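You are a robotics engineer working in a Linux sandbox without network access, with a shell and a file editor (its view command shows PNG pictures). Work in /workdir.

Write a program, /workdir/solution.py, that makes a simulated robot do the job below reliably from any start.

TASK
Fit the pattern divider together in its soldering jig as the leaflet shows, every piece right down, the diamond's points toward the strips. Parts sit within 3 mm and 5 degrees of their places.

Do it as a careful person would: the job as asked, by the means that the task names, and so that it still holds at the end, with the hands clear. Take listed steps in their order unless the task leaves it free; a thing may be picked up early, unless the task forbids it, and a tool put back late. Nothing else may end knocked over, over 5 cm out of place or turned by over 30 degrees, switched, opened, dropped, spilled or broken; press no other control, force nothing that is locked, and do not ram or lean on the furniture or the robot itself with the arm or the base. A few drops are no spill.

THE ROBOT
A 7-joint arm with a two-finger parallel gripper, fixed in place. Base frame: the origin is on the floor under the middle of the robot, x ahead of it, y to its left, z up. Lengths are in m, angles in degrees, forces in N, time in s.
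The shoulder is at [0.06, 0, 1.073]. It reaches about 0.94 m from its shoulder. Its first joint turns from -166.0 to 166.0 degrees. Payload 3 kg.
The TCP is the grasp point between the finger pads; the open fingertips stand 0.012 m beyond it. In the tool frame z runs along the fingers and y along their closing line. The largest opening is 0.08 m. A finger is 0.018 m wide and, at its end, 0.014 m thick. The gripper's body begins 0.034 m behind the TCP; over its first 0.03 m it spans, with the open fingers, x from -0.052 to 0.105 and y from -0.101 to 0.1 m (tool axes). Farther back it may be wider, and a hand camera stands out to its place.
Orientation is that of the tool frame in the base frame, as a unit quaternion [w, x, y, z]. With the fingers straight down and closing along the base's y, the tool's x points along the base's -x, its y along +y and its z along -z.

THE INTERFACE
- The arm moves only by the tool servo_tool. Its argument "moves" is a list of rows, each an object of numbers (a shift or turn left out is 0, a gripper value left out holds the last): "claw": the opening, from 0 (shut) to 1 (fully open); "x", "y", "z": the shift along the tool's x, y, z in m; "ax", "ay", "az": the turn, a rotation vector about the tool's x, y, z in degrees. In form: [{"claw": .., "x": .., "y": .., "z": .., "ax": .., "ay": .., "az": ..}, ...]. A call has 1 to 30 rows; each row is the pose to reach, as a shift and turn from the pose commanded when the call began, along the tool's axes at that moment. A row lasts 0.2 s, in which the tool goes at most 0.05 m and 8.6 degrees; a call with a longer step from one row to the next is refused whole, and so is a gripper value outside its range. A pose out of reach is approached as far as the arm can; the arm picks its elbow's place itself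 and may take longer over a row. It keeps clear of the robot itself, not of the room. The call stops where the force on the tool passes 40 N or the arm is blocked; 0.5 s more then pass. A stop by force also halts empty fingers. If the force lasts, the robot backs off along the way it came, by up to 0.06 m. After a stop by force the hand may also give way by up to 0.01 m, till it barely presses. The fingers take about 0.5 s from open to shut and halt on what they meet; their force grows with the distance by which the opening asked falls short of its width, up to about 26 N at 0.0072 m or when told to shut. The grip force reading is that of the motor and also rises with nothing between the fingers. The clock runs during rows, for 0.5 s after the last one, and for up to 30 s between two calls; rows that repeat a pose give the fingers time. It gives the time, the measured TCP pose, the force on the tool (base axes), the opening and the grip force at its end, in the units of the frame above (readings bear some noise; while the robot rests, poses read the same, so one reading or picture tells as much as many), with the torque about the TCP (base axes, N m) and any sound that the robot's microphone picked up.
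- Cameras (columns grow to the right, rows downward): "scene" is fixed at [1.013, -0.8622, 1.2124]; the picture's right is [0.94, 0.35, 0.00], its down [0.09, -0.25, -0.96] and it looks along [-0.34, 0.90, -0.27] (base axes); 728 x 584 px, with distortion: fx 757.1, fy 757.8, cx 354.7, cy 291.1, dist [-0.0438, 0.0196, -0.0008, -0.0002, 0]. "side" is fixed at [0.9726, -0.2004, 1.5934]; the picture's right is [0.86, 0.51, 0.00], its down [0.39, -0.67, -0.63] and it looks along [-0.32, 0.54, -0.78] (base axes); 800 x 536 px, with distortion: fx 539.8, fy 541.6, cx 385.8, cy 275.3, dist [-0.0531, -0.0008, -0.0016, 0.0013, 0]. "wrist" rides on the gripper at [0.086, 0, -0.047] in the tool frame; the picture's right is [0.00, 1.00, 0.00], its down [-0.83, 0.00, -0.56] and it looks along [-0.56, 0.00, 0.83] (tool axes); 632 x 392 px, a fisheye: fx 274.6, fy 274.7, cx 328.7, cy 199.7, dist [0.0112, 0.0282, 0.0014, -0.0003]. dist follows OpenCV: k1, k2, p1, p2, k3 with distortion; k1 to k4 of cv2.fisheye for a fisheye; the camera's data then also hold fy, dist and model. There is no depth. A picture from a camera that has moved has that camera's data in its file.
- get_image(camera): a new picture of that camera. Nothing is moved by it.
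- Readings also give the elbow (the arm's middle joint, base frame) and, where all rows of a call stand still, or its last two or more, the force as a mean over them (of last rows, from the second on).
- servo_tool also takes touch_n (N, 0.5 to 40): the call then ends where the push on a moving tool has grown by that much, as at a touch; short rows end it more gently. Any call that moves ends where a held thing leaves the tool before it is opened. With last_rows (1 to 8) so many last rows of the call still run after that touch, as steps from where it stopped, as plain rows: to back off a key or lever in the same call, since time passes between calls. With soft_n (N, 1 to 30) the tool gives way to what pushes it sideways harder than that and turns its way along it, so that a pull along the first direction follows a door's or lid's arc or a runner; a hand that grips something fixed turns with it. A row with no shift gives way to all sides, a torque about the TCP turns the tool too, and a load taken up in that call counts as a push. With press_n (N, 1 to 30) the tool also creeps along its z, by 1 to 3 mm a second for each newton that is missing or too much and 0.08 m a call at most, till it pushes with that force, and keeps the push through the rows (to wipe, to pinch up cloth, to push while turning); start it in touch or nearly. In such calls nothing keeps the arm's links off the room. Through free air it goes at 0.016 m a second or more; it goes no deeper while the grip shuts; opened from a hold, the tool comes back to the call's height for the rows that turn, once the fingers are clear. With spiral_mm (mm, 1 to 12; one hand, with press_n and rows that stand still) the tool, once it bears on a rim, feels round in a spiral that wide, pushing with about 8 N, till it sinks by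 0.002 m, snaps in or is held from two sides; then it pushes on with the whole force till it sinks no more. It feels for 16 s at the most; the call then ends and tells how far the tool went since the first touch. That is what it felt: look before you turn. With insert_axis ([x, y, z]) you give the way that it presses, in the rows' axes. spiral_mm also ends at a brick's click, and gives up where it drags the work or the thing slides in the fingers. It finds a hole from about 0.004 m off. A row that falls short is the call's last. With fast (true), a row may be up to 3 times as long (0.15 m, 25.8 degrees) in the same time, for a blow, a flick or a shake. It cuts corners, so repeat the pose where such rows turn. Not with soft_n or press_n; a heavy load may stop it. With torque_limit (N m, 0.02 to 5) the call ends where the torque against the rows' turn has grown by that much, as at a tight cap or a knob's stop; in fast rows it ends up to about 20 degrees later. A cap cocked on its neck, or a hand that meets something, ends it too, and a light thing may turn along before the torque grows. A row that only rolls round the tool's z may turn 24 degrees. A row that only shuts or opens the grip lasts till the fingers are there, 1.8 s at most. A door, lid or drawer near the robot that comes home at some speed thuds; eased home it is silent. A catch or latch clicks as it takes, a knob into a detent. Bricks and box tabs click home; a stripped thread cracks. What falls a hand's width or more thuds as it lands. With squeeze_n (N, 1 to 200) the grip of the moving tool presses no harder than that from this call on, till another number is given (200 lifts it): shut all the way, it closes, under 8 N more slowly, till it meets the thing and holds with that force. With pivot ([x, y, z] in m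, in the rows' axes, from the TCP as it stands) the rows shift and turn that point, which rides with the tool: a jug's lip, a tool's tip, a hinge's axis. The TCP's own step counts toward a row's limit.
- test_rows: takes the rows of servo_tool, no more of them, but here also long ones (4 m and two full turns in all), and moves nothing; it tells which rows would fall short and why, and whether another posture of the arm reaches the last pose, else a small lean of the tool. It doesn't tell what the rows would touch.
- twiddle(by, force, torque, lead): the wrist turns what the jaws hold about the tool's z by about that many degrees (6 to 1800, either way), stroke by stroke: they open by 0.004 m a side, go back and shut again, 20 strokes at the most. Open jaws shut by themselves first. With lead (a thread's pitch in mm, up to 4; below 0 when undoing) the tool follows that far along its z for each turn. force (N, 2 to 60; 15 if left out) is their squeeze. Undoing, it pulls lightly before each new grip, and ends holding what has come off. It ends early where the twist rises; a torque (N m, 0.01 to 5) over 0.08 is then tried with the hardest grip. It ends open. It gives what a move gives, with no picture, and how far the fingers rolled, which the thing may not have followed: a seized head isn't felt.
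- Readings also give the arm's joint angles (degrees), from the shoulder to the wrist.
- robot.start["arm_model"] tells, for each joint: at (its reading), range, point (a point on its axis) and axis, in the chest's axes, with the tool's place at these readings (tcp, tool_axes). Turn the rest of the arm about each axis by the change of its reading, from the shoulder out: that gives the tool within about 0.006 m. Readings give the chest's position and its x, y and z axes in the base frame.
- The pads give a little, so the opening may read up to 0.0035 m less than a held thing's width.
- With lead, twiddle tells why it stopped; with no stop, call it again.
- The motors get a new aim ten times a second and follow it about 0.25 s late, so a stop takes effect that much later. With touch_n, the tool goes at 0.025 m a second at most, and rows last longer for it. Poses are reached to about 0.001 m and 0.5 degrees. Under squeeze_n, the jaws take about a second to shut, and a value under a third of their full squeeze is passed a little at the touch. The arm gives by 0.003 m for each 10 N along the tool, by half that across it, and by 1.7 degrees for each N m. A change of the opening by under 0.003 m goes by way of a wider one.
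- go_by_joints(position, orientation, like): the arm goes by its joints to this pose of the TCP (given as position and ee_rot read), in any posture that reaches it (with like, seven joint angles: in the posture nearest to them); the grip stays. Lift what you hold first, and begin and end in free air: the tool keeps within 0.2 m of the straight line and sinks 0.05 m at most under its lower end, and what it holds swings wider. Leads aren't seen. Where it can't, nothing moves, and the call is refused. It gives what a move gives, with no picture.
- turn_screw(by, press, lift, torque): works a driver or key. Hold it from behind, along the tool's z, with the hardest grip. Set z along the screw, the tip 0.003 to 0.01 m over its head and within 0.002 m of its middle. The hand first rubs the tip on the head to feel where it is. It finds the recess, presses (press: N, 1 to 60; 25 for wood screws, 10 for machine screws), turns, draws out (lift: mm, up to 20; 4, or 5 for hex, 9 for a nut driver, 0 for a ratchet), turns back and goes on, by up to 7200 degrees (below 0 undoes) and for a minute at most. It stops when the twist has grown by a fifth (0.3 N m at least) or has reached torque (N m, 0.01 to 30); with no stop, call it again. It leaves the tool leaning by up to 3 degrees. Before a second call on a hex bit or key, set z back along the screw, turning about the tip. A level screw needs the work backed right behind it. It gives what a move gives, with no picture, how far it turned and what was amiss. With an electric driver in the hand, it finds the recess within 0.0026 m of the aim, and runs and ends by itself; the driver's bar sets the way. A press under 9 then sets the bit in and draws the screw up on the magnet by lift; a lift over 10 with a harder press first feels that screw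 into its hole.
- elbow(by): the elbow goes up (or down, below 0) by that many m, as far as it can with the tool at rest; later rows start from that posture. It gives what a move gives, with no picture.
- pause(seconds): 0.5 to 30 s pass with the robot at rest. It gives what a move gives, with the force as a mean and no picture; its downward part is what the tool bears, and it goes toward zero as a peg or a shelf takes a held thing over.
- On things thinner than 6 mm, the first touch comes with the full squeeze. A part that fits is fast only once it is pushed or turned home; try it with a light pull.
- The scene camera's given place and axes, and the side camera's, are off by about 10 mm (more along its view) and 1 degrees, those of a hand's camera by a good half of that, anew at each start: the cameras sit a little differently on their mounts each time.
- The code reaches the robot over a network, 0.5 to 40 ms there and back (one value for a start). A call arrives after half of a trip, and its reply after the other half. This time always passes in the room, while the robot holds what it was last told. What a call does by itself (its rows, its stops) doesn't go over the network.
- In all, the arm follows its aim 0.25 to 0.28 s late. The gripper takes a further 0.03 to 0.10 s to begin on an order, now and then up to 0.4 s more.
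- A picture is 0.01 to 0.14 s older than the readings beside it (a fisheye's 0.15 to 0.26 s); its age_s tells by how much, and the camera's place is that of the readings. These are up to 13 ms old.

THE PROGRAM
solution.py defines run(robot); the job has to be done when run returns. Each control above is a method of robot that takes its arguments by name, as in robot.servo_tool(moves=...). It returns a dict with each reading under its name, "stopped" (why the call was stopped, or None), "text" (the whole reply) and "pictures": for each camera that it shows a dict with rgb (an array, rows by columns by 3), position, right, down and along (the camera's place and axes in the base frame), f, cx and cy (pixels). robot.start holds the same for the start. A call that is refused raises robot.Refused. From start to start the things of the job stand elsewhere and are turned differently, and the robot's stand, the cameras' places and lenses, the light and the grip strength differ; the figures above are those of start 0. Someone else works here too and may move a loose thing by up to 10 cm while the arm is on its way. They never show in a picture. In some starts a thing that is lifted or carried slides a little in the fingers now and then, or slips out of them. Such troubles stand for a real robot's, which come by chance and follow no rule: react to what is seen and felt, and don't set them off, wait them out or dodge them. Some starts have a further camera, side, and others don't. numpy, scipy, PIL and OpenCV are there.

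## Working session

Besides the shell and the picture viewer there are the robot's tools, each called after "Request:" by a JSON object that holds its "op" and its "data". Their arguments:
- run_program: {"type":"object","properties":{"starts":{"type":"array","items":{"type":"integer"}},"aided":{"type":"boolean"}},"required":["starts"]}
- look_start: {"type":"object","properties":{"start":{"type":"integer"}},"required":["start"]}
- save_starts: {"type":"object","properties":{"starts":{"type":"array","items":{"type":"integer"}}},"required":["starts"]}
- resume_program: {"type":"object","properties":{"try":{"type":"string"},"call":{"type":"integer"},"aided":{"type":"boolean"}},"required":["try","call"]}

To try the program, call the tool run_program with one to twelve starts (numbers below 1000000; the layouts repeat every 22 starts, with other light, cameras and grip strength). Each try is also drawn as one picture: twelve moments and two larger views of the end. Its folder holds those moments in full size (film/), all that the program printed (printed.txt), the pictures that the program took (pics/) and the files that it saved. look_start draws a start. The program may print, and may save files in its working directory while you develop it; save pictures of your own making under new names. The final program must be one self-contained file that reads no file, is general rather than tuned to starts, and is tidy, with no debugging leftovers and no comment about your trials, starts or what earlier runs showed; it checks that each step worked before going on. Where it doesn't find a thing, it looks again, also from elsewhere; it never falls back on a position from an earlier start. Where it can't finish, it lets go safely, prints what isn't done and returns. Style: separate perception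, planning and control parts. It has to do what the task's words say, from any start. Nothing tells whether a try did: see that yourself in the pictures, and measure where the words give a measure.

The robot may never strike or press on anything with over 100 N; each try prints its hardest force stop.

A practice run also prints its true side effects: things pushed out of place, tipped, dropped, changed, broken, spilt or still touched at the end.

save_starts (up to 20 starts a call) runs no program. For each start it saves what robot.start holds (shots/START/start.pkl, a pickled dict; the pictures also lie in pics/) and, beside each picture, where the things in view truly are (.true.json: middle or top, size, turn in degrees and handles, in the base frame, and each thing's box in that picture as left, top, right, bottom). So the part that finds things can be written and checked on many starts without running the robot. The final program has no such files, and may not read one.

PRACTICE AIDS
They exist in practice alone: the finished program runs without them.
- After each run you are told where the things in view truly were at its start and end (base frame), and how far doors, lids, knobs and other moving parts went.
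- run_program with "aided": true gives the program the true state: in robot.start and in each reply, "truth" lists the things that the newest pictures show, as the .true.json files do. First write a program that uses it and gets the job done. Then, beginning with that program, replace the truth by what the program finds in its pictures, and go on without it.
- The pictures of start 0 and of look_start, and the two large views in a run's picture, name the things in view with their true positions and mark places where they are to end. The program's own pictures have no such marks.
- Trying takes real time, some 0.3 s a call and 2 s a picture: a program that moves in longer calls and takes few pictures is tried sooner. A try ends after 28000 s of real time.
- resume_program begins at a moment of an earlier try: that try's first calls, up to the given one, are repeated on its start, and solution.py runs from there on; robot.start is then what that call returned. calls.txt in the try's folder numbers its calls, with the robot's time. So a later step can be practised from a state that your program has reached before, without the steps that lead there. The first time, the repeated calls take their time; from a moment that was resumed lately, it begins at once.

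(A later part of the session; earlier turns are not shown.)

```bash
cd /workdir && cat src/c_percep.py src/d1_fit.py
```

```text
# =============================================================================================
# Perception
# =============================================================================================

@dataclass
class Mount:
    """What is learned about a camera during the run."""
    error: np.ndarray = field(default_factory=lambda: np.eye(4))    # its true pose in the reported
    grey: np.ndarray = field(default_factory=lambda: np.zeros(2))   # the hues of a grey thing


class View:
    """One picture with its camera. A hand picture also knows the tool's pose and opening."""

    def __init__(self, picture, mount=None, tool=None, opening=0.0):
        self.rgb = np.asarray(picture["rgb"], np.uint8)
        axes = np.array([picture["right"], picture["down"], picture["along"]], float).T
        self.reported = frame(Rotation.from_matrix(axes).as_matrix(), picture["position"])
        self.mount, self.tool, self.opening = mount or Mount(), tool, opening
        self.focal = np.array([picture["f"], picture.get("fy", picture["f"])])
        self.centre = np.array([picture["cx"], picture["cy"]])
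        self.dist = np.array(picture.get("dist", np.zeros(5)), float)
        self.fisheye = picture.get("model") == "fisheye"
        self.cache = {}

    @property
    def camera(self):
        return self.reported @ self.mount.error

    @property
    def eye(self):
        return self.camera[:3, 3]

    def lens(self, angle):
        return 1 + sum(k * angle ** (2 * i + 2) for i, k in enumerate(self.dist[:4]))

    def project(self, points):
        """Pixels of the points, and which of them lie inside the picture."""
        local = apply(invert(self.camera), points)
        radius = np.maximum(np.hypot(local[..., 0], local[..., 1]), 1e-9)
        angle = np.arctan2(radius, local[..., 2])
        if self.fisheye:
            spread = angle * self.lens(angle)
        else:
            slope = np.tan(np.minimum(angle, 1.2))
            spread = slope * (1 + self.dist[0] * slope ** 2 + self.dist[1] * slope ** 4)
        pixels = local[..., :2] * (spread / radius)[..., None] * self.focal + self.centre
        inside = (angle < 1.08) & np.all((pixels > 2) & (pixels < np.array(self.rgb.shape[1::-1]) - 3), -1)
        return pixels, inside

    def rays(self, pixels):
        """Directions of fisheye pixels, in camera axes."""
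        offset = (pixels - self.centre) / self.focal
        spread = angle = np.linalg.norm(offset, axis=-1, keepdims=True)
        for _ in range(8):
            angle = spread / self.lens(angle)
        return np.concatenate([unit(offset) * np.sin(angle), np.cos(angle)], -1)

    def hand(self):
        """What of the hand may stand in the picture."""
        if self.tool is None:
            return Boxes()
        if "hand" not in self.cache:
            body = Boxes.spanning((-30, 30, -104, 104, -70, -33))
            self.cache["hand"] = Boxes.union([finger_boxes(self.opening, 1.5 * MM), body])
        return self.cache["hand"].placed(self.tool)

    def usable(self):
        """A picture that is 1 where the scene shows, and 0 at the hand and the lens's rim."""
        if "usable" not in self.cache:
            mask = np.ones(self.rgb.shape[:2], np.float32)
            if self.tool is not None:
                rows, columns = np.mgrid[0:mask.shape[0]:4, 0:mask.shape[1]:4]
                rays = self.rays(np.stack([columns, rows], -1).reshape(-1, 2) + 1.5)
                hidden = self.hand().hide(apply(self.camera, rays * 0.25), self.eye) | (rays[:, 2] < 0.47)
                hidden = ndimage.binary_dilation(hidden.reshape(rows.shape), iterations=2)
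                mask -= np.kron(hidden, np.ones((4, 4)))[:mask.shape[0], :mask.shape[1]]
            self.cache["usable"] = mask
        return self.cache["usable"]

    def tone(self):
        """The picture in logarithms, so that contrasts do not depend on the light."""
        if "tone" not in self.cache:
            self.cache["tone"] = np.log(cv2.GaussianBlur(self.rgb.astype(np.float32), (0, 0), 0.5) + 20)
        return self.cache["tone"]

    def hues(self):
        """Redness and yellowness of each pixel."""
        logs = np.log(cv2.GaussianBlur(self.rgb.astype(np.float32), (0, 0), 0.7) + 4)
        return (logs[..., :2] - logs[..., 1:] - self.mount.grey).astype(np.float32)

    def colour(self, name):
        """How well each pixel matches a material, from 0 to 1."""
        if name not in self.cache:
            red, yellow = np.moveaxis(self.hues(), -1, 0)
            margins = {"copper": (red - 0.5, yellow - 0.45 * red, 1.7 * red - yellow),
                       "red": (red - 0.7, 0.45 * red - yellow),
                       "brass": (yellow - 0.65, yellow - 1.7 * red),
                       "tin": (0.22 - red, 0.3 - yellow)}[name]
            self.cache[name] = np.clip(np.min(margins, axis=0) / 0.15 + 0.5, 0, 1)
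        return self.cache[name]

    def slopes(self):
        """Products of the tones' gradients: along columns squared, mixed, along rows squared."""
        if "slopes" not in self.cache:
            x, y = (cv2.Sobel(self.tone(), -1, *order, scale=1 / 8) for order in ((1, 0), (0, 1)))
            self.cache["slopes"] = np.stack([np.sum(a * b, 2) for a, b in ((x, x), (x, y), (y, y))], -1)
        return self.cache["slopes"]

    def read(self, image, points):
        """The image's values at points in space, and which of the points the view shows."""
        pixels, inside = self.project(points)
        return sample(image, pixels), inside & (sample(self.usable(), pixels) > 0.9)


def sample(image, pixels):
    """The image's values at pixels of any shape, interpolated."""
    flat = np.asarray(pixels, np.float32).reshape(-1, 2)
    padded = np.pad(flat, ((0, -len(flat) % 1024), (0, 0))).reshape(-1, 1024, 2)
    values = cv2.remap(image, padded, None, cv2.INTER_LINEAR, borderMode=cv2.BORDER_REPLICATE)
    return values.reshape(-1, *image.shape[2:])[:len(flat)].reshape(*np.shape(pixels)[:-1], *image.shape[2:])


def plan_grid(middle, half_size, cell, height):
    """Points of a level square, as rows along y by columns along x."""
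    ticks = np.arange(-half_size, half_size, cell)
    x, y = np.meshgrid(middle[0] + ticks, middle[1] + ticks)
    return np.stack([x, y, np.full_like(x, height)], -1)


def features(view, middle):
    """Small marks around middle, seen from above: their places on the level, rays and looks."""
    if "features" not in view.cache:
        grid = plan_grid(middle, 0.36, 0.75 * MM, middle[2])
        plan, seen = view.read(cv2.cvtColor(view.rgb, cv2.COLOR_RGB2GRAY), grid)
        sift = cv2.SIFT_create(2500, contrastThreshold=0.008)
        keys, looks = sift.detectAndCompute(plan, ndimage.minimum_filter(seen, 15).astype(np.uint8))
        small = [i for i, key in enumerate(keys) if key.size < 10]
        view.cache["features"] = None
        if len(small) > 2:
            spots = sample(grid.astype(np.float32), np.array([keys[i].pt for i in small]) - 0.25)
            view.cache["features"] = spots, view.rays(view.project(spots)[0]), looks[small]
    return view.cache["features"]


def calibrate_mount(views, middle):
    """Set the views' mount so that marks around middle agree between them. Returns the marks' places."""
    cameras, rays = [], []
    for one, other in itertools.combinations([view for view in views if features(view, middle)], 2):
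        (spots, ways, looks), (other_spots, other_ways, other_looks) = (features(v, middle) for v in (one, other))
        for best, second in cv2.BFMatcher().knnMatch(looks, other_looks, k=2):
            i, j = best.queryIdx, best.trainIdx
            if best.distance < 0.72 * second.distance and np.linalg.norm(spots[i] - other_spots[j]) < 0.12:
                cameras.append((one.reported, other.reported))
                rays.append((ways[i], other_ways[j]))
    if len(rays) < 60:
        return np.zeros((0, 3))
    cameras, rays = np.array(cameras), np.array(rays)

    def sight_lines(step):
        poses = cameras @ nudge(np.eye(4), step)
        ways = np.einsum("nkij,nkj->nki", poses[..., :3, :3], rays)
        return poses[:, 0, :3, 3], poses[:, 1, :3, 3] - poses[:, 0, :3, 3], ways[:, 0], ways[:, 1]

    def misses(step):
        _, base, first, second = sight_lines(step)
        lever = np.sqrt(np.sum(np.cross(base, first) ** 2 + np.cross(base, second) ** 2, axis=1))
        return np.sum(base * np.cross(first, second), axis=1) / lever * views[0].focal[0]

    step, usual = np.zeros(6), np.array([4, 4, 10, 8, 8, 8]) * 0.001
    for scale in (5, 1, 0.3):
        step = optimize.least_squares(lambda s: np.r_[misses(s), 0.15 * s / usual], step, loss="cauchy",
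                                      f_scale=scale, x_scale=MM).x
    views[0].mount.error = nudge(np.eye(4), step)
    for view in views:
        view.cache.pop("usable", None)
    eye, base, first, second = sight_lines(step)
    normal = np.cross(first, second)
    depth = np.sum(np.cross(base, second) * normal, axis=1) / np.sum(normal ** 2, axis=1)
    good = (np.abs(misses(step)) < 0.5) & (np.linalg.norm(normal, axis=1) > 0.3)
    marks = (eye + first * depth[:, None])[good]
    return marks[cKDTree(marks).query_ball_point(marks, 0.015, return_length=True) > 3]


def reading_bias(views):
    """By how much the tool's position readings differ from the camera's, along the floor."""
    equations = [np.c_[view.tool[:3, :3], -np.eye(3)[:, :2]] for view in views]
    offsets = [view.reported[:3, 3] - apply(view.tool, CAMERA_PLACE) for view in views]
    return np.r_[np.linalg.lstsq(np.concatenate(equations), np.concatenate(offsets), rcond=None)[0][3:], 0]


# How far a fit may stray from its first pose: shifts (m), then turns (rad), in the part's axes.
FREE = np.array([1.0, 1.0, 1.0, 10.0, 10.0, 10.0])
LEVEL = np.array([1.0, 1.0, 1.0, 1e-5, 1e-5, 10.0])
FLAT = np.array([0.003, 0.003, 1e-5, 1e-5, 1e-5, 0.02])
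SLOTTED = np.array([0.002, 0.0005, 0.0001, 0.05, 0.001, 0.005])
PINCHED = np.array([0.003, 0.0005, 0.005, 0.005, 0.05, 0.005])
NEAR = np.array([0.001, 0.001, 0.001, 0.05, 0.03, 0.03])


@dataclass
class Fit:
    shape: Shape
    pose: np.ndarray
    score: float = 0.0      # the share of the visible edges that the pictures confirm
    detail: float = 0.0     # the same for those edges that do not run along the shape's x axis
    colour: float = 0.0     # the share of the visible surface that has the shape's colours
    seen: float = 0.0       # the length of the visible edges, in pixels

    @property
    def merit(self):
        return self.score * self.detail * min(self.colour, 0.6)


def visible_edges(edges, pose, view, blockers):
    """The edge samples that show in a view: indices, pixels, pixel normals, slopes and weights.

    A slope tells how many pixels the sample moves along its normal for a step of the part.
    """
    points = apply(pose, edges[:, 0])
    facing = np.einsum("nij,nj->ni", edges[:, 2:], unit(apply(invert(pose), view.eye) - edges[:, 0]))
    outline = facing[:, 0] * facing[:, 1] < 0
    crease = (facing.min(1) > 0) & (np.sum(edges[:, 2] * edges[:, 3], 1) < 0.8)
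    pixels, inside = view.project(points)
    index = np.flatnonzero((outline | crease) & inside)
    index = index[~blockers.hide(points[index], view.eye)]
    pixels = pixels[index]
    moved = view.project(points[index, None] + 0.1 * MM * pose[:3, :3].T)[0]
    flow = (moved - pixels[:, None]) / (0.1 * MM)
    along = np.einsum("ni,nij->nj", edges[index, 1], flow)
    normals = unit(along)[:, ::-1] * (1, -1)
    slopes = np.einsum("nij,nj->ni", flow, normals)
    weights = np.minimum(np.linalg.norm(along, axis=1) * 2.5 * MM, 5) * np.where(outline[index], 1.0, 0.5)
    return index, pixels, normals, np.c_[slopes, np.cross(edges[index, 0], slopes)], weights


def edge_peaks(view, pixels, normals, reach, count=4):
    """Offsets and strengths (0 to 1) of the picture's edges across each sample."""
    offsets = np.arange(-reach - 1, reach + 1.1, 0.5)
    spots = pixels[:, None] + offsets[:, None] * normals[:, None]
    side = 1.2 * normals[:, None, ::-1] * (1, -1)
    tones = sum(sample(view.tone(), spots + k * side) for k in (-1, 0, 1)) / 3
    steep = np.linalg.norm(np.exp(tones[:, 2:]) - np.exp(tones[:, :-2]), axis=2)
    before, here, after = steep[:, :-2], steep[:, 1:-1], steep[:, 2:]
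    peak = (here >= before) & (here > after)
    places = offsets[2:-2] + peak * 0.25 * (before - after) / np.minimum(before - 2 * here + after, -1e-6)
    contrast = np.sum((tones[:, 3:-1] - tones[:, 1:-3]) ** 2, axis=2)
    strengths = peak * contrast / (contrast + 0.06 ** 2)
    best = np.argsort(-strengths, axis=1)[:, :count]
    return np.take_along_axis(places, best, 1), np.take_along_axis(strengths, best, 1)


def fit_edges(shape, pose, views, others=None, slack=FREE, reaches=(8, 3), thin=1):
    """Move a shape from its supposed pose until its edges lie on those of the pictures."""
    prior, edges, others = pose, shape.edges[::thin], others or Boxes()
    for reach in reaches:
        rows = []
        for view in views:
            blockers = Boxes.union([shape.boxes.placed(pose), view.hand(), others])
            index, pixels, normals, slopes, weights = visible_edges(edges, pose, view, blockers)
            if len(pixels):
                rows.append((index, slopes, weights * thin, *edge_peaks(view, pixels, normals, reach)))
        if not rows:
            return Fit(shape, pose)
        index, slopes, weights, places, strengths = map(np.concatenate, zip(*rows))
        strayed, step = difference(np.eye(4), invert(prior) @ pose), np.zeros(6)
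        damping = np.repeat((1 / 0.02, 1 / 0.5), 3) ** 2
        for spread in np.geomspace(reach / 2.2, max(reach / 6, 0.6), 10):
            claims = strengths * np.exp(-0.5 * ((places - (slopes @ step)[:, None]) / spread) ** 2)
            claims *= (weights / (claims.sum(1) + 0.15) / (30 * spread ** 2))[:, None]
            normal = slopes.T * claims.sum(1) @ slopes + np.diag(slack ** -2.0 + damping)
            step = np.linalg.solve(normal, slopes.T @ np.sum(claims * places, 1) - strayed / slack ** 2)
        pose = pose @ nudge(np.eye(4), step)
    hits = np.max(strengths * np.exp(-0.5 * ((places - (slopes @ step)[:, None]) / 0.8) ** 2), axis=1)
    crosswise = weights * (np.abs(edges[index, 1, 0]) < 0.9)
    colour = colour_match(shape, pose, views, others) if thin == 1 else 0.0
    return Fit(shape, pose, hits @ weights / weights.sum(), hits @ crosswise / max(crosswise.sum(), 1), colour,
               weights.sum())
```

```bash
cd /workdir && cat src/d2_find.py
```

```text
def ring_kernel(inner, outer, cell, sector=None):
    """Averaging weights over a ring, or over one sixth of it."""
    y, x = np.mgrid[-1:1:complex(2 * int(outer / cell) + 1), -1:1:complex(2 * int(outer / cell) + 1)] * outer
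    kernel = (np.hypot(x, y) >= inner) & (np.hypot(x, y) <= outer)
    if sector is not None:
        kernel &= np.abs(wrap(np.degrees(np.arctan2(y, x)) - 60 * sector)) <= 30
    return kernel.astype(np.float32) / kernel.sum()


def dark_squares(views, grid):
    """Points of a level grid, the likeliest first, where a dark jig may lie on lighter ground."""
    cell = grid[0, 1, 0] - grid[0, 0, 0]
    votes = np.zeros(grid.shape[:2])
    for view in views:
        tones, seen = view.read(view.tone(), grid)
        light, seen = tones[..., 0], seen.astype(np.float32)

        def mean(values, kernel):
            share = cv2.filter2D(seen, -1, kernel, borderType=cv2.BORDER_CONSTANT)
            total = cv2.filter2D(values * seen, -1, kernel, borderType=cv2.BORDER_CONSTANT)
            return np.where(share > 0.3, total / np.maximum(share, 0.3), np.nan)

        disc = ring_kernel(0, 0.08, cell)
        inner = mean(light, disc)
        spread = np.sqrt(np.maximum(mean(light ** 2, disc) - inner ** 2, 0))
        around = np.min([mean(light, ring_kernel(0.135, 0.17, cell, k)) for k in range(6)], axis=0)
        votes += np.fmax(around - inner - spread, 0)
    peaks = (votes == ndimage.maximum_filter(votes, int(0.2 / cell))) & (votes > 0.05)
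    return grid[peaks][np.argsort(-votes[peaks])]


def find_jig(views, floor):
    """Fit the jig to the dark patch that lies around a point of its floor."""
    cell = 2 * MM
    grid = plan_grid(floor, 0.22, cell, floor[2])
    tones, seen = map(np.array, zip(*[view.read(view.tone(), grid) for view in views]))
    light = np.ma.median(np.ma.array(tones[..., 0], mask=~seen), axis=0)
    distance = np.linalg.norm(grid - floor, axis=2)
    dark, pale = np.ma.median(light[distance < 0.06]), np.ma.median(light[distance > 0.16])
    patch = ndimage.binary_fill_holes(np.ma.filled(light < 0.6 * dark + 0.4 * pale, False))
    labels, _ = ndimage.label(ndimage.binary_opening(patch, iterations=8))
    chosen = labels[distance < 0.06].max()
    if not chosen:
        return Fit(JIG, shift(*floor))
    middle, _, angle = cv2.minAreaRect(grid[labels == chosen][:, :2].astype(np.float32) * 1000)
    pose = shift(middle[0] * MM, middle[1] * MM, floor[2] - JIG_FLOOR)
    fits = [fit_edges(JIG, pose @ turn("z", angle + quarter), views, None, LEVEL, (12, 6, 3), thin=2)
            for quarter in (0, 90)]
    return max(fits, key=lambda fit: fit.score)


def balance_colours(views, jig):
    """Take the empty jig's floor as grey."""
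    floor = apply(jig, plan_grid((0, 0), 0.07, 5 * MM, JIG_FLOOR))
    hues = np.concatenate([values[seen] for values, seen in (v.read(v.hues(), floor) for v in views)])
    views[0].mount.grey = views[0].mount.grey + np.median(hues, axis=0)


def nearest_views(views, point, count=4):
    """The views that show a point from nearest by."""
    showing = [view for view in views if view.read(view.usable(), point[None])[1][0]]
    return sorted(showing, key=lambda view: np.linalg.norm(view.eye - point))[:count]


def colour_votes(views, colour, points):
    """How well the views agree that the points have a colour."""
    values, seen = map(np.array, zip(*[view.read(view.colour(colour), points) for view in views]))
    return np.sum(values * seen, axis=0) / np.maximum(seen.sum(0), min(2, len(views)))


def colour_match(shape, pose, views, others):
    """How much of a shape's visible surface shows its colours."""
    shares = []
    for colour, points in shape.patches.items():
        points, values = apply(pose, points), [0.0]
        for view in views:
            found, seen = view.read(view.colour(colour), points)
            values.extend(found[seen & ~others.hide(points, view.eye)])
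        shares.append(np.mean(values))
    return np.mean(shares)


def colour_spots(views, colour, ground, half_size):
    """Where lumps of a colour lie on or just above the ground, the plainest first."""
    grids = np.array([plan_grid(ground, half_size, 4 * MM, ground[2] + z * MM) for z in range(2, 96, 8)])
    mass = ndimage.gaussian_filter(np.maximum(colour_votes(views, colour, grids) - 0.3, 0) ** 2, (1, 4, 4))
    peaks = (mass == ndimage.maximum_filter(mass, (25, 9, 9))) & (mass > 0.008)
    return grids[peaks][np.argsort(-mass[peaks])][:14]


def attitudes(shape):
    """Orientations near one of which a tube or the handle stands or lies."""
    if shape is HANDLE:
        return [turn("z", yaw) @ turn("y", pitch) @ turn("x", roll) for yaw in range(0, 180, 10)
                for pitch in (0, -12, 12) for roll in (0, -25, 25, -60, 60, -106, 106)]
    leans = [(0, 0)] + [(way, 28) for way in range(0, 360, 60)] + [(way, 60) for way in range(0, 360, 45)]
    leans += [(way, 90) for way in range(0, 180, 30)]
    spins = (0,) if shape is RING else (0, 30, 60)
    return [turn("z", way) @ turn("y", lean) @ turn("z", spin) for way, lean in leans for spin in spins]


def colour_guesses(shape, spot, views):
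    """Poses around a spot in which the shape covers its colours in the pictures, the best first."""
    cell, steps = (4 * MM, 7) if shape is HANDLE else (2.5 * MM, 6)
    anchor = shape.patches[shape.colour].mean(0)
    half = int(np.linalg.norm(shape.skin - anchor, axis=1).max() / cell) + steps + 1
    size = 2 * half + 1
    volume = spot + (np.moveaxis(np.indices((size,) * 3), 0, -1) - half) * cell
    votes = {colour: colour_votes(views, colour, volume).ravel() for colour in shape.patches}
    moves = np.array(list(itertools.product(range(-steps, steps + 1), repeat=3)))
    strides, guesses = np.array([size * size, size, 1]), []
    for attitude in attitudes(shape):
        pose = attitude @ shift(*-anchor)
        cells = {colour: np.round(apply(pose, points) / cell + half).astype(int) @ strides
                 for colour, points in shape.patches.items()}
        match = np.mean([votes[c][cells[c][:, None] + moves @ strides].mean(0) for c in cells], axis=0)
        guesses.append((match.max(), shift(*(spot + moves[match.argmax()] * cell)) @ pose))
    guesses.sort(key=lambda guess: -guess[0])
    return [pose for match, pose in guesses if match > max(0.3, 0.7 * guesses[0][0])]


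def coloured_parts(shapes, views, ground, half_size, others):
    """Fits of the shapes to the lumps of their colour."""
    found = []
    for spot in colour_spots(views, shapes[0].colour, ground, half_size):
        near, boxes = nearest_views(views, spot), others.near(spot[None], 0.15)
        for shape in shapes:
            rough = [fit_edges(shape, pose, near[:3], boxes, reaches=(6, 4), thin=3)
                     for pose in colour_guesses(shape, spot, near)[:12 if shape is HANDLE else None]]
            for fit in sorted(rough, key=lambda fit: -fit.score)[:3]:
                found.append(fit_edges(shape, fit.pose, near, boxes, reaches=(5, 3)))
    return found


def edge_support(views, points, tangents):
    """How well the views show edges through the points and along the tangents, from 0 to 1."""
    total, count = 0.0, 0
    for view in views:
        slopes, seen = view.read(view.slopes(), points)
        x, y = np.moveaxis(unit(view.project(points + tangents * MM)[0] - view.project(points)[0]), -1, 0)
        along = np.maximum(slopes[..., 0] * x * x + 2 * slopes[..., 1] * x * y + slopes[..., 2] * y * y, 0)
        across = np.maximum(slopes[..., 0] + slopes[..., 2] - 5 * along, 0)
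        total, count = total + seen * across / (across + 0.05 ** 2), count + seen
    return total / np.maximum(count, 2)


def straight_edges(view, grid):
    """The straight edges that a view shows on a level grid, as the sight lines of their ends."""
    tones, seen = view.read(view.tone(), grid)
    detector, ends = cv2.createLineSegmentDetector(quant=1.5), [np.zeros((0, 2, 2))]
    for picture in (70 * (tones[..., 0] - 2.5), 200 * (tones[..., 0] - tones[..., 2]) + 30):
        lines = detector.detect(np.clip(picture, 0, 255).astype(np.uint8))[0]
        ends += [] if lines is None else [lines.reshape(-1, 2, 2)]
    ends = np.concatenate(ends)
    ends = ends[sample(seen.astype(np.float32), ends.mean(1)) > 0.9]
    points = sample(grid.astype(np.float32), ends)
    return unit(points[np.linalg.norm(points[:, 0] - points[:, 1], axis=1) > 22 * MM] - view.eye)


def long_lines(views, ground, half_size, count=80):
    """Long straight edges in space, not far above the ground: (middle, direction) of each."""
    grid = plan_grid(ground, half_size, 0.9 * MM, ground[2] + 0.015)
    edges, middles, ways = [(view.eye, straight_edges(view, grid)) for view in views], [], []
    for (eye, rays), (other_eye, other_rays) in itertools.combinations(edges, 2):
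        planes, other_planes = (unit(np.cross(r[:, 0], r[:, 1])) for r in (rays, other_rays))
        crossing = np.cross(planes[:, None], other_planes)
        i, j = np.nonzero((np.linalg.norm(crossing, axis=2) > 0.2) & (np.abs(unit(crossing)[..., 2]) < 0.35))
        way, spans = unit(crossing[i, j]), []
        for start, sights, through, plane in ((eye, rays[i], other_eye, other_planes[j]),
                                              (other_eye, other_rays[j], eye, planes[i])):
            depths = (plane @ (through - start))[:, None] / np.einsum("nki,ni->nk", sights, plane)
            spans.append(start + sights * depths[..., None])
        places = np.sort(np.einsum("snki,ni->snk", np.array(spans), way), axis=2)
        heights = spans[0][..., 2] - ground[2]
        good = (places[..., 1].min(0) - places[..., 0].max(0) > 0.015) & np.all(np.abs(heights - 0.03) < 0.045, 1)
        middles.extend(spans[0][good].mean(1))
        ways.extend(way[good])
    if not middles:
        return []
    middles, ways = np.array(middles), np.array(ways)
    steps = np.arange(-30, 31) * 5 * MM
    support = edge_support(views, middles[:, None] + steps[:, None] * ways[:, None], ways[:, None])
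    means = ndimage.uniform_filter1d(support, 33, axis=1)[:, 16:-16]
    middles, lines = middles + ways * steps[16 + means.argmax(1), None], []
    for k in np.argsort(-means.max(1)):
        ends = middles[k] + np.outer((-0.07, 0.07), ways[k])
        if len(lines) == count or means[k].max() < 0.3:
            break
        if all(np.linalg.norm(np.cross(ends - middle, way), axis=1).max() > 3.5 * MM for middle, way in lines):
            lines.append((middles[k], ways[k]))
    return lines


def strip_guess(shape, line, views):
    """The strip's best pose with one of its long edges on a line, and the support of the rest."""
    (middle, way), half = line, shape.skin[:, 0].max()
    level = frame(np.c_[way, unit(np.cross(UP, way)), unit(np.cross(way, np.cross(UP, way)))], middle)
    poses = np.array([level @ turn("x", roll) @ shift(z=PART_HEIGHT / 2) for roll in range(0, 360, 6)])
    far_edge = np.c_[np.linspace(-0.07, 0.07, 15), np.zeros(15), np.full(15, PART_HEIGHT / 2)]
    widthways = edge_support(views, np.array([apply(pose, far_edge) for pose in poses]), way).mean(1)
    slides = np.arange(-30, 31, 1.5) * MM
    ends = np.array([(side * half, 0, z * MM) for side in (-1, 1) for z in (-8, -3, 3, 8)])
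    guesses = []
    for k in signal.argrelmax(widthways, order=3, mode="wrap")[0]:
        points = apply(poses[k], ends) + slides[:, None, None] * way
        lengthways = edge_support(views, points, poses[k][:3, 2]).mean(1)
        guesses.append((widthways[k] * lengthways.max(), poses[k] @ shift(slides[lengthways.argmax()])))
    return max(guesses, key=lambda guess: guess[0], default=(0.0, level))


def strip_parts(shapes, views, ground, half_size, others, earlier=()):
    """Fits of strips to those long edges that belong to nothing else and that earlier views lack."""
    views, earlier = nearest_views(views, ground, 5), nearest_views(earlier, ground, 5)
    guesses, found = [], []
    for middle, way in long_lines(views, ground, half_size):
        points = middle + np.outer(np.linspace(-0.07, 0.07, 29), way)
        if earlier and edge_support(earlier, points, way).mean() > 0.8 * edge_support(views, points, way).mean():
            continue
        for shape in shapes:
            support, pose = strip_guess(shape, (middle, way), views)
            colour = colour_votes(views, shape.colour, apply(pose, shape.patches[shape.colour])).mean()
            if others.distance(apply(pose, shape.skin), 0.01) > -4 * MM and (earlier or abs(pose[2, 2]) > 0.93):
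                guesses.append((support * colour, shape, pose))
    for _, shape, pose in sorted(guesses, key=lambda guess: -guess[0])[:14]:
        found += [fit_edges(shape, pose @ turn("x", flip), views, others, reaches=(5, 3)) for flip in (0, 180)]
    return found


def find_rack(strip, views, ground, others):
    """The rack in which a fitted strip stands with its three fellows, and their mean merit."""
    shape, found = strip.shape, []
    foot = shift(*strip.pose[:2, 3], ground[2]) @ turn("z", heading(strip.pose[:3, 0]))
    views = nearest_views(views, foot[:3, 3], 6)
    for slot in RACK_SLOTS:
        rack = foot @ shift(y=-slot * MM)
        standing = [shape.boxes.placed(pose) for pose in rack_slots(rack)]
        rails = fit_edges(RACK, rack, views, Boxes.union([others, *standing]), FLAT, (5, 3))
        fits = [fit_edges(shape, pose, views, Boxes.union([others, RACK.boxes.placed(rails.pose),
                                                           *standing[:k], *standing[k + 1:]]), SLOTTED, (5, 3))
                for k, pose in enumerate(rack_slots(rails.pose))]
        found.append((np.mean([fit.merit for fit in fits]), rails.pose))
    return max(found, key=lambda pair: pair[0])
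```

```bash
cd /workdir && cat src/d3_world.py
```

```text
@dataclass(eq=False)
class Part:
    shape: Shape
    pose: np.ndarray
    views: list             # the pictures that show it in this pose
    felt: bool = False      # it has been felt to be right down in its seat
    misses: int = 0         # how often it could not be taken from here

    @property
    def place(self):
        return self.pose[:3, 3]

    @property
    def points(self):
        return apply(self.pose, self.shape.skin)


def misfit(shape, pose, seat):
    """How far a part is from a seat: sideways (m), upward (m), in its lean and its turn (degrees)."""
    local = invert(seat) @ pose
    height = apply(local, shape.skin)[:, 2].max() - shape.skin[:, 2].max()
    lean = min(tilt(local), 180 - tilt(local)) if shape in TUBES else tilt(local)
    angle = 0.0 if shape is RING else abs(wrap(heading(local[:3, 0]), 90 if shape is DIAMOND else 180))
    return np.hypot(*local[:2, 3]), height, lean, angle


class World:
    """Where the things are, as far as the pictures have shown."""

    def __init__(self):
        self.jig = None
        self.racks = {}                     # by the shape of their strips
        self.parts = []
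        self.clutter = np.zeros((0, 3))     # points on other things that stand up from the bench
        self.first_views = []               # from before anything was moved
        self.quality = 1.0                  # the jig's score: what a right fit reaches with this camera

    @property
    def ground(self):
        return self.jig[2, 3]

    def things(self, but=()):
        fixed = [(JIG, self.jig)] if self.jig is not None and JIG not in but else []
        fixed += [(RACK, rack) for rack in self.racks.values()]
        return fixed + [(part.shape, part.pose) for part in self.parts if part not in but]

    def boxes(self, *but):
        return Boxes.union(shape.boxes.placed(pose) for shape, pose in self.things(but))

    def points(self, *but):
        return np.concatenate([self.clutter] + [apply(pose, shape.skin) for shape, pose in self.things(but)])

    def missing(self):
        """The shapes of which not all parts are known."""
        return [shape for shape in SEATS if sum(part.shape is shape for part in self.parts) < len(SEATS[shape])]

    def in_jig(self, part):
        return bool(np.all(np.abs(apply(invert(self.jig), part.points)[:, :2]) < 0.1, axis=1).any())

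    def seat_under(self, part):
        """The seat that a part is in, though perhaps not right down."""
        for seat in SEATS[part.shape]:
            aside, height, lean, angle = misfit(part.shape, part.pose, self.jig @ seat)
            if aside < 5 * MM and height < 0.6 * RIM[part.shape] and lean < 18 and angle < 12:
                return self.jig @ seat
        return None

    def is_down(self, part):
        seat = self.seat_under(part)
        return seat is not None and (part.felt or misfit(part.shape, part.pose, seat)[1] < 2 * MM)

    def open_seats(self, shape):
        """The seats of a shape that lack a part which is right down."""
        down = [part.place for part in self.parts if part.shape is shape and self.is_down(part)]
        seats = [self.jig @ seat for seat in SEATS[shape]]
        return [seat for seat in seats if all(np.linalg.norm(seat[:3, 3] - place) > 0.02 for place in down)]

    def slot_under(self, part):
        """The rack's slot in which a strip stands."""
        for slot in rack_slots(self.racks[part.shape]) if part.shape in self.racks else ():
            aside, height, lean, angle = misfit(part.shape, part.pose, slot)
            if aside < 4 * MM and abs(height) < 2.5 * MM and lean < 18 and angle < 2:
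                return slot
        return None

    def convincing(self, fit, bar=0.72):
        return min(fit.score, fit.detail / 0.8) > bar * self.quality and fit.colour > 0.25 and fit.seen > 60

    def confirm(self, part, views, bar=0.72):
        """Check a part against new views and refine its pose. False if it is no longer there."""
        shape, others = part.shape, self.boxes(part)
        slack = NEAR if self.slot_under(part) is None else SLOTTED
        fit = fit_edges(shape, part.pose, views, others, slack, (7, 3))
        if not self.convincing(fit, bar):
            return False
        if separation(fit.pose, part.pose)[0] < 2.5 * MM:
            views = (views + part.views)[:5]
            fit = fit_edges(shape, fit.pose, views, others, FREE if slack is NEAR else slack, (3,))
        part.pose, part.views = fit.pose, views
        return True

    def move_jig(self, pose):
        """The jig takes the parts in it along."""
        for part in filter(self.in_jig, self.parts):
            part.pose, part.views = pose @ invert(self.jig) @ part.pose, []
        self.jig = pose

    def check_jig(self, views, held=None):
        """Follow a small shift of the jig. False if the views show that it has gone elsewhere."""
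        fit = fit_edges(JIG, self.jig, views, Boxes.union([self.boxes(JIG), held or Boxes()]), FLAT, (10, 5, 3))
        if fit.seen > 300 and fit.score < 0.6 * self.quality:
            return False
        distance, angle = separation(fit.pose, self.jig)
        if fit.seen > 300 and (distance > 1.5 * MM or angle > 0.8):
            self.move_jig(fit.pose)
        return True

    def adopt(self, fits, views):
        """Take the best convincing fits for missing parts, where nothing else is."""
        for fit in sorted(filter(self.convincing, fits), key=lambda fit: -fit.merit):
            part = Part(fit.shape, fit.pose, nearest_views(views, fit.pose[:3, 3]))
            shared = cKDTree(self.points()).query(part.points)[0] < 3.5 * MM
            if (fit.shape in self.missing() and shared.mean() < 0.45
                    and self.boxes().distance(part.points, 0.01) > -4 * MM
                    and -0.016 < part.points[:, 2].min() - self.ground < 0.075):
                self.parts.append(part)

    def find_strips(self, shape, views, ground, half_size):
        """Look in the rack's slots, then everywhere else."""
        if shape not in self.racks:
            strips = [fit for fit in strip_parts([shape], views, ground, half_size, self.boxes())
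                      if self.convincing(fit) and tilt(fit.pose) < 20
                      and abs(fit.pose[2, 3] - PART_HEIGHT / 2 - self.ground) < 4 * MM]
            strips = sorted(strips, key=lambda fit: -fit.merit)[:2]
            merit, rack = max((find_rack(strip, views, ground, self.boxes()) for strip in strips),
                              key=lambda pair: pair[0], default=(0, None))
            if merit < 0.25 * self.quality ** 2:
                return
            self.racks[shape] = rack
        for slot in rack_slots(self.racks[shape]):
            near = nearest_views(views, slot[:3, 3], 5)
            if all(np.linalg.norm(part.place - slot[:3, 3]) > 6 * MM for part in self.parts):
                self.adopt([fit_edges(shape, slot, near, self.boxes(), SLOTTED, (5, 3))], near)
        if shape in self.missing():
            earlier = [view for view in self.first_views if view not in views]
            self.adopt(strip_parts([shape], views, ground, half_size, self.boxes(), earlier), views)

    def update(self, views, middle, half_size=0.2):
        """Check the known parts around middle against new views, and look there for missing ones."""
        ground = np.r_[middle[:2], self.ground]
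        for part in list(self.parts):
            near = [view for view in nearest_views(views, part.place) if view not in part.views]
            if len(near) > 1 and np.linalg.norm(part.place - ground) < 0.7 * half_size:
                if not self.confirm(part, near, 0.72 if self.seat_under(part) is None else 0.6):
                    self.parts.remove(part)
        for shapes in ([HANDLE], TUBES):
            wanted = [shape for shape in shapes if shape in self.missing()]
            if wanted:
                self.adopt(coloured_parts(wanted, views, ground, half_size + 0.05, self.boxes()), views)
        for shape in STRIPS:
            if shape in self.missing():
                self.find_strips(shape, views, ground, half_size)

    def note_clutter(self, marks):
        """Keep those marks as obstacles that stand clear of the ground and of the known things."""
        self.clutter = np.zeros((0, 3))
        apart = cKDTree(self.points()[:, :2]).query(marks[:, :2])[0] > 0.025
        self.clutter = marks[apart & (marks[:, 2] > self.ground + (0.015 if self.parts else 0.07))]

    def in_hand(self, shape, held, view):
        """A held part's pose in the tool's frame, after any slide. None if the view does not show it."""
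        pose = view.tool @ held
        for pitches in ((0,), (-24, -12, 12, 24)):
            starts = [raised(view.tool @ turn("y", pitch) @ held, -drop * MM)
                      for pitch in pitches for drop in (0, 3, 6, 9, 12, 15)]
            fits = [fit_edges(shape, start, [view], None, PINCHED, (10, 5, 3)) for start in starts]
            fit = max(fits, key=lambda fit: fit.score - 2 * separation(fit.pose, pose)[0])
            if fit.score > 0.7 * self.quality:
                return invert(view.tool) @ fit.pose
        return None
```

```bash
cd /workdir && cat src/e_plan.py
```

```text
# =============================================================================================
# Planning
# =============================================================================================

ARM_SPAN = 0.719                # from the shoulder to the wrist's centre, stretched out
ROLL_RANGE = (-200.0, 110.0)    # the part of the last joint's range that is used


def stance(yaw, pitch=0.0, roll=0.0):
    """The tool pointing down, its camera on the side opposite to yaw, then leaned."""
    return turn("z", yaw) @ DOWN @ turn("y", pitch) @ turn("x", roll)


def split_stance(pose):
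    """A tool's orientation as a lean (a level rotation vector) after a yaw in degrees."""
    axis = np.cross(-UP, pose[:3, 2])
    lean = unit(axis) * np.arctan2(np.linalg.norm(axis), -pose[2, 2])
    level = Rotation.from_rotvec(-lean).as_matrix() @ pose[:3, :3]
    return lean, heading(-level[:, 0])


class Reach:
    """What the arm can reach, and how it gets from one pose to another."""

    def __init__(self, start):
        joint = np.array(start["arm_model"]["point"][1])
        self.shoulder = np.array(start["chest position"]) + joint @ np.array(start["chest axes"])

    def wrist(self, tool):
        """The wrist's centre, from the shoulder."""
        way = tool[:3, 2]
        flange = tool[:3, 3] - 0.207 * way - self.shoulder
        return flange - 0.088 * unit(flange - (flange @ way) * way)

    def spare(self, tool):
        return ARM_SPAN - np.linalg.norm(self.wrist(tool))

    def bearing(self, point):
        return heading(point - self.shoulder)

    def roll(self, tool):
        """About where the last joint stands at this pose."""
        middle = np.mean(ROLL_RANGE)
        return middle + wrap(heading(self.wrist(tool)) - split_stance(tool)[1] - middle)

    def allows(self, tool, spare=0.012):
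        return self.spare(tool) > spare and ROLL_RANGE[0] < self.roll(tool) < ROLL_RANGE[1]

    def path(self, start, end, stride=0.04):
        """Poses along the straight way, turning in the sense that the last joint allows."""
        (first_lean, first_yaw), (last_lean, last_yaw) = split_stance(start), split_stance(end)
        swing = wrap(heading(self.wrist(end)) - heading(self.wrist(start))) - self.roll(end) + self.roll(start)
        swing += wrap(last_yaw - first_yaw - swing)
        angle = np.hypot(swing, np.degrees(np.linalg.norm(last_lean - first_lean)))
        count = int(max(np.linalg.norm(end[:3, 3] - start[:3, 3]) / stride, angle / 7.5)) + 1
        poses = []
        for share in np.arange(1, count + 1) / count:
            lean = Rotation.from_rotvec(first_lean + share * (last_lean - first_lean)).as_matrix()
            place = start[:3, 3] + share * (end[:3, 3] - start[:3, 3])
            poses.append(frame(lean, place) @ stance(first_yaw + share * swing))
        return poses


@dataclass
class Grasp:
    hold: np.ndarray        # the tool in the frame of the hanging part
    width: float
    opening: float
    cost: float
    roll: float = 0.0       # the tool's further lean while it takes the part, in degrees
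    tip: float = 0.0        # by how many degrees the part is let go short of upright
    drop: float = 0.0       # how far over its place the part is let go

    def pick(self, pose):
        return pose @ self.hold @ turn("x", self.roll)


def pinch(top, depth, place=0.0, pitch=0.0):
    """The tool whose fingertips reach a depth below a part's top (mm, and degrees)."""
    lowest = 12 * np.cos(np.radians(pitch)) + 9 * abs(np.sin(np.radians(pitch)))
    return shift(place * MM, 0, (top - depth + lowest) * MM) @ stance(0, pitch)


def upright_grasps(shape):
    """Ways to hold a part from above, so that it can go into its seat."""
    if shape in TUBES:
        width = 46 * MM if shape is RING else 32 * MM
        return [Grasp(pinch(13, depth, 0, pitch), width, width + gap * MM,
                      abs(pitch) / 10 + (10 - depth) / 2 + (14 - gap) / 4, drop=(depth + 1.5) * MM)
                for depth, pitch, gap in itertools.product((10, 6), range(-36, 37, 12), (14, 8))]
    if shape is HANDLE:
        width, top, places, rolls = 18 * MM, 31, (0, -14, 14, -28, 28), range(-20, 21, 4)
    else:
        width, top, places, rolls = 2 * MM, 13, (0, -10, 10, -36, 36, -50, 50), range(-8, 9, 4)
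    return [Grasp(pinch(top, depth, place, pitch), width, width + gap * MM,
                  abs(place) / 8 + abs(pitch) / 10 + abs(roll) / 2 + (19 - depth) / 7 + (16 - gap) / 2, roll)
            for place, pitch, roll, depth, gap
            in itertools.product(places, range(-40, 41, 8), rolls, (19, 12), (16, 9))]


def turning_grasps(shape):
    """Ways to hold a tube or the handle that lies on its side, so that the wrist can stand it up."""
    if shape is HANDLE:
        sites, width, tips = [shift(75 * MM, 0, 2 * MM) @ turn("z", a) for a in (-90, 90)], 2 * MM, (12, 20)
    else:
        sites, width, tips = [np.eye(4)], 46 * MM if shape is RING else 32 * MM, (10, 20, 30)
    return [Grasp(site @ stance(0, pitch) @ shift(z=-back * MM), width, width + gap * MM,
                  tip / 15 + back / 4 + (14 - gap) / 4, tip=tip)
            for site, pitch, tip, back, gap
            in itertools.product(sites, range(30, 101, 10), tips, (0, 4, 8), (14, 8))]


def edge_grasps(rolls):
    """Ways to hold a strip across its width, the tool leaning by one of the rolls to its face."""
    grasps = []
    for side, roll, place, pitch, depth, gap in itertools.product(
            (-90, 90), rolls, (0, -12, 12, -34, 34), (0, -10, 10, -20, 20, -30, 30), (7, 4, 2), (14, 7)):
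        across, up = 26 * abs(np.cos(np.radians(roll))), 26 * abs(np.sin(np.radians(roll)))
        if not pitch or depth > 2:
            hold = turn("x", side + roll) @ pinch(1 - up / 2, depth, place, pitch)
            cost = abs(place) / 12 + abs(pitch) / 6 + (7 - depth) / 5 + (14 - gap) / 4 + abs(roll) / 30
            grasps.append(Grasp(hold, across * MM, (across + 2 + gap) * MM, cost))
    return grasps


@dataclass
class Plan:
    purpose: str            # "seat", "park" or "erect"
    part: Part
    grasp: Grasp
    variant: np.ndarray     # turns the part's pose into the one that the grasp refers to
    goal: np.ndarray
    cost: float

    @property
    def pick(self):
        return self.grasp.pick(self.part.pose @ self.variant)


APPROACH = 0.05             # the straight way to a grasp, along the fingers
LAY_OVERHANG = 5 * MM       # of a flat strip's middle beyond the rails' ends, so that it tips over them
ERECT_OPENING = 58 * MM


class Planner:
    """Chooses viewpoints, grasps and ways, clear of the world's things and within the arm's reach."""

    def __init__(self, reach, world):
        self.reach, self.world = reach, world

    def outlook(self, target, distance, swing=0.0, pitch=12.0, roll=0.0):
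        """A pose whose camera looks at target, drawn back toward the robot as far as needed."""
        tool = stance(self.reach.bearing(target) + swing, pitch, roll)
        tool[:3, 3] = target - tool[:3, :3] @ (CAMERA_PLACE + CAMERA_AXIS * distance)
        hand, points = hand_boxes(FULL_OPENING), self.world.points()
        for _ in range(40):
            if self.reach.spare(tool) > 0.025 and hand.placed(tool).headroom(points, 0.04) < 0:
                break
            tool = shift(*0.01 * unit(self.reach.shoulder - tool[:3, 3])) @ tool
        return tool

    def circuit(self, target, distance=0.23):
        """Three viewpoints around a place."""
        return [self.outlook(target, distance, swing) for swing in (-65, 0, 65)]

    def beside(self, point, left, out=0.0):
        """The place to the left of a point and beyond it, as the robot sees it."""
        return point + turn("z", self.reach.bearing(point))[:3, :3] @ (out, left, 0)

    def way(self, start, end, opening, load=None, margin=0.02):
        """Poses from over start to over end, as high as the hand and its load (boxes) need."""
        poses = [start] + self.reach.path(start, end, 0.03)
        if self.world.jig is None:
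            return poses
        moving, points, rises = Boxes.union([hand_boxes(opening), load or Boxes()]), self.world.points(), []
        for pose in poses:
            boxes, near = moving.placed(pose), np.linalg.norm(points[:, :2] - pose[:2, 3], axis=1) < 0.22
            rises.append(max(boxes.headroom(points[near], margin), self.world.ground + margin - boxes.bottom(), 0))
        heights = np.array([pose[2, 3] for pose in poses])
        needed = np.where(np.array(rises) > 0, heights + rises, -np.inf)
        cruise = np.maximum(ndimage.maximum_filter1d(needed, 3, mode="nearest"), heights)
        return [raised(pose, rise) for pose, rise in zip(poses, cruise - heights)]

    def effort(self, tool):
        """How awkward a pose is for the arm."""
        lean = np.degrees(np.arccos(np.clip(-tool[2, 2], -1, 1)))
        return abs(self.reach.roll(tool) + 30) / 150 + 8 * abs(tool[2, 1]) + (lean / 35) ** 2

    def feasible(self, tool, opening, points, floor):
        """Whether the hand can come to a pose along its fingers, and leave it upward."""
        if tool[2, 2] > -0.45 or not all(map(self.reach.allows, (tool, raised(tool, 0.07)))):
            return False
        near = apply(invert(tool), points[np.linalg.norm(points - tool[:3, 3], axis=1) < 0.24])
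        hand = hand_boxes(opening)
        return (hand.placed(tool).bottom() > floor - 0.7 * MM and (not len(near) or min(
            hand.distance(near + (0, 0, back), 0.01) for back in (0, 0.012)) > 0.8 * MM))

    def transfer(self, purpose, part, grasps, goals, ignored=(), lean=180):
        """The plainest way to take a part that leans by less than lean to one of the goals, or None."""
        shape, points, best = part.shape, self.world.points(part, *ignored), None
        floor = min(self.world.ground, part.points[:, 2].min())
        turns = [variant for variant in variants(shape, np.eye(4)) if tilt(part.pose @ variant) < lean]
        for grasp in sorted(grasps if turns and goals else [], key=lambda grasp: grasp.cost)[part.misses:]:
            if best and grasp.cost + 0.5 > best.cost:
                break
            picks = sorted(((grasp.pick(part.pose @ v), v) for v in turns), key=lambda pair: self.effort(pair[0]))
            pick = next((pair for pair in picks if self.feasible(pair[0], grasp.opening, points, floor)), None)
            put = pick and self.placing(shape, grasp, goals, points)
            if put:
                cost = grasp.cost + self.effort(pick[0]) + self.effort(put[0])
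                if not best or cost < best.cost:
                    best = Plan(purpose, part, grasp, pick[1], put[1], cost)
        return best

    def placing(self, shape, grasp, goals, points):
        """The easiest goal for a part in a grasp: the tool's pose and the part's, or None."""
        options = []
        for goal in goals:
            if grasp.tip:
                goal = goal @ grasp.hold @ turn("y", -grasp.tip) @ invert(grasp.hold)
                goal = raised(goal, self.world.ground - shape.boxes.placed(goal).bottom())
            options.append((raised(goal @ grasp.hold, grasp.drop), goal))
        options.sort(key=lambda pair: self.effort(pair[0]))
        opening = grasp.width + 8 * MM
        return next((pair for pair in options if self.feasible(pair[0], opening, points, self.world.ground)), None)

    def vacant(self, shape, poses, points):
        """Those poses to which a part can be lowered without meeting anything."""
        return [pose for pose in poses
                if shape.boxes.placed(raised(pose, 7 * MM)).headroom(points, 4 * MM) < 0]

    def seat_goals(self, shape, ignored=()):
        """The poses of a shape in its open seats that no stray part blocks; the outer ones go first."""
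        world = self.world
        strays = [part.points for part in world.parts if part not in ignored and world.seat_under(part) is None]
        seats = self.vacant(shape, world.open_seats(shape), np.concatenate([world.clutter, *strays]))
        seats.sort(key=lambda seat: (-round(np.linalg.norm(seat[:2, 3] - world.jig[:2, 3]), 2),
                                     -np.linalg.norm(seat[:3, 3] - self.reach.shoulder)))
        return [pose for seat in seats[:1] for pose in variants(shape, seat) if tilt(pose) < 90]

    def parking_goals(self, shape, ignored=()):
        """Poses in the racks' free room: upright between the rails, or for a strip flat across them."""
        if shape in STRIPS:
            poses = [rack @ shift(0, y * MM, RAIL_HEIGHT + 5 * MM) @ turn("z", yaw) @ turn("x", side)
                     for rack in self.world.racks.values() for y in (-52, 52, 0)
                     for yaw in (0, 180) for side in (-90, 90)]
        else:
            poses = [rack @ shift(0, y * MM, -shape.skin[:, 2].min()) @ turn("z", yaw)
                     for rack in self.world.racks.values() for y in (0, -45, 45) for yaw in range(0, 360, 30)]
        return self.vacant(shape, poses, self.world.points(*ignored))

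    def rail_ends(self):
        """Frames on the board between the rails' ends, with y pointing into the rack."""
        return [rack @ turn("z", yaw) @ shift(y=-RAIL_END)
                for rack in self.world.racks.values() for yaw in (0, 180)]

    def erecting_goals(self, part, ignored=()):
        """Poses of a flat strip over rail ends at which there is room to stand it up."""
        points, goals = self.world.points(part, *ignored), []
        for end in self.rail_ends():
            front = apply(end, np.array([0, -0.02, 0]))
            tools = [end @ shift(0, MM, FINGERTIP + 1.5 * MM) @ stance(yaw) for yaw in (0, 180)]
            room = Boxes.spanning((-96, 96, -24, -3, 4, 30)).placed(end).distance(points, 0.01) > 0
            if (room and self.reach.spare(shift(*front) @ DOWN) > 0.02 and self.toward_board(end)
                    and any(self.feasible(tool, ERECT_OPENING, points, self.world.ground) for tool in tools)):
                flat = end @ shift(0, -LAY_OVERHANG, RAIL_HEIGHT + MM) @ turn("x", -90)
                goals += variants(part.shape, flat)
        return goals

    def toward_board(self, end):
        """Whether rail ends face the jig or the robot, where the board goes on before them."""
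        aims = (self.world.jig[:2, 3], self.reach.shoulder[:2])
        return any(unit(aim - end[:2, 3]) @ -end[:2, 1] > 0.7 for aim in aims)

    def for_part(self, part, ignored=()):
        """A plan that seats a part, or else one that brings it nearer to standing upright."""
        shape = part.shape
        plan = self.transfer("seat", part, upright_grasps(shape), self.seat_goals(shape, (part, *ignored)),
                             ignored, 50 if shape in TUBES else 28)
        if plan or tilt(part.pose) < 15:
            return plan
        parking = self.parking_goals(shape, (part, *ignored))
        if shape not in STRIPS:
            plan = self.transfer("park", part, turning_grasps(shape), parking, ignored)
        elif abs(tilt(part.pose) - 90) < 20:
            plan = self.transfer("erect", part, edge_grasps((0, -8, 8)), self.erecting_goals(part, ignored), ignored)
        else:
            roll = 90 - tilt(part.pose)
            askew = [pose @ turn("x", a) for pose in parking for a in (roll, -roll)]
            plan = self.transfer("park", part, edge_grasps((roll, -roll)), askew, ignored)
        if plan:
            plan.cost += 20
        return plan

    def next_plan(self, shape):
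        """What to do next for a shape: strays leave the jig first; a part in the way is put aside."""
        world = self.world
        loose = [part for part in world.parts if world.seat_under(part) is None]
        wanted = [part for part in loose if part.shape is shape]
        for group in (list(filter(world.in_jig, wanted)), wanted):
            plans = list(filter(None, map(self.for_part, group)))
            if plans:
                return min(plans, key=lambda plan: plan.cost + np.linalg.norm(plan.part.place - self.reach.shoulder))
        for other in loose:
            if other.shape not in STRIPS and any(self.for_part(part, [other]) for part in wanted if part is not other):
                goals = [goal for goal in self.parking_goals(other.shape, [other])
                         if np.linalg.norm(goal[:3, 3] - other.place) > 0.13]
                plan = self.transfer("park", other, upright_grasps(other.shape), goals, lean=45)
                if plan:
                    return plan
        return None

    def onward(self, shape, held):
        """A plan that seats a strip which is already in the fingers, or None."""
        grasp = Grasp(invert(held), 2 * MM, 0.0, 0.0, drop=2 * MM)
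        put = self.placing(shape, grasp, self.seat_goals(shape), self.world.points())
        return put and Plan("seat", None, Grasp(grasp.hold, 2 * MM, 0.0, 0.0), np.eye(4), put[1], 0.0)

    def refuge(self, shape, held, tool, origin):
        """A pose in which to put down a held part: in a rack's free room, or else where it came from."""
        places = [goal[:3, 3] for goal in self.parking_goals(shape)]
        poses = []
        for place in places or [origin]:
            for yaw in range(0, 360, 15):
                pose = frame((turn("z", yaw) @ tool @ held)[:3, :3], place)
                if shape not in STRIPS or any(abs(pose[:3, 0] @ rack[:3, 0]) > 0.99 for rack in self.world.racks.values()):
                    poses.append(pose)
        return min(poses, key=lambda pose: self.effort(pose @ invert(held))
                   + 10 * (not self.reach.allows(raised(pose @ invert(held), 0.05))))
```

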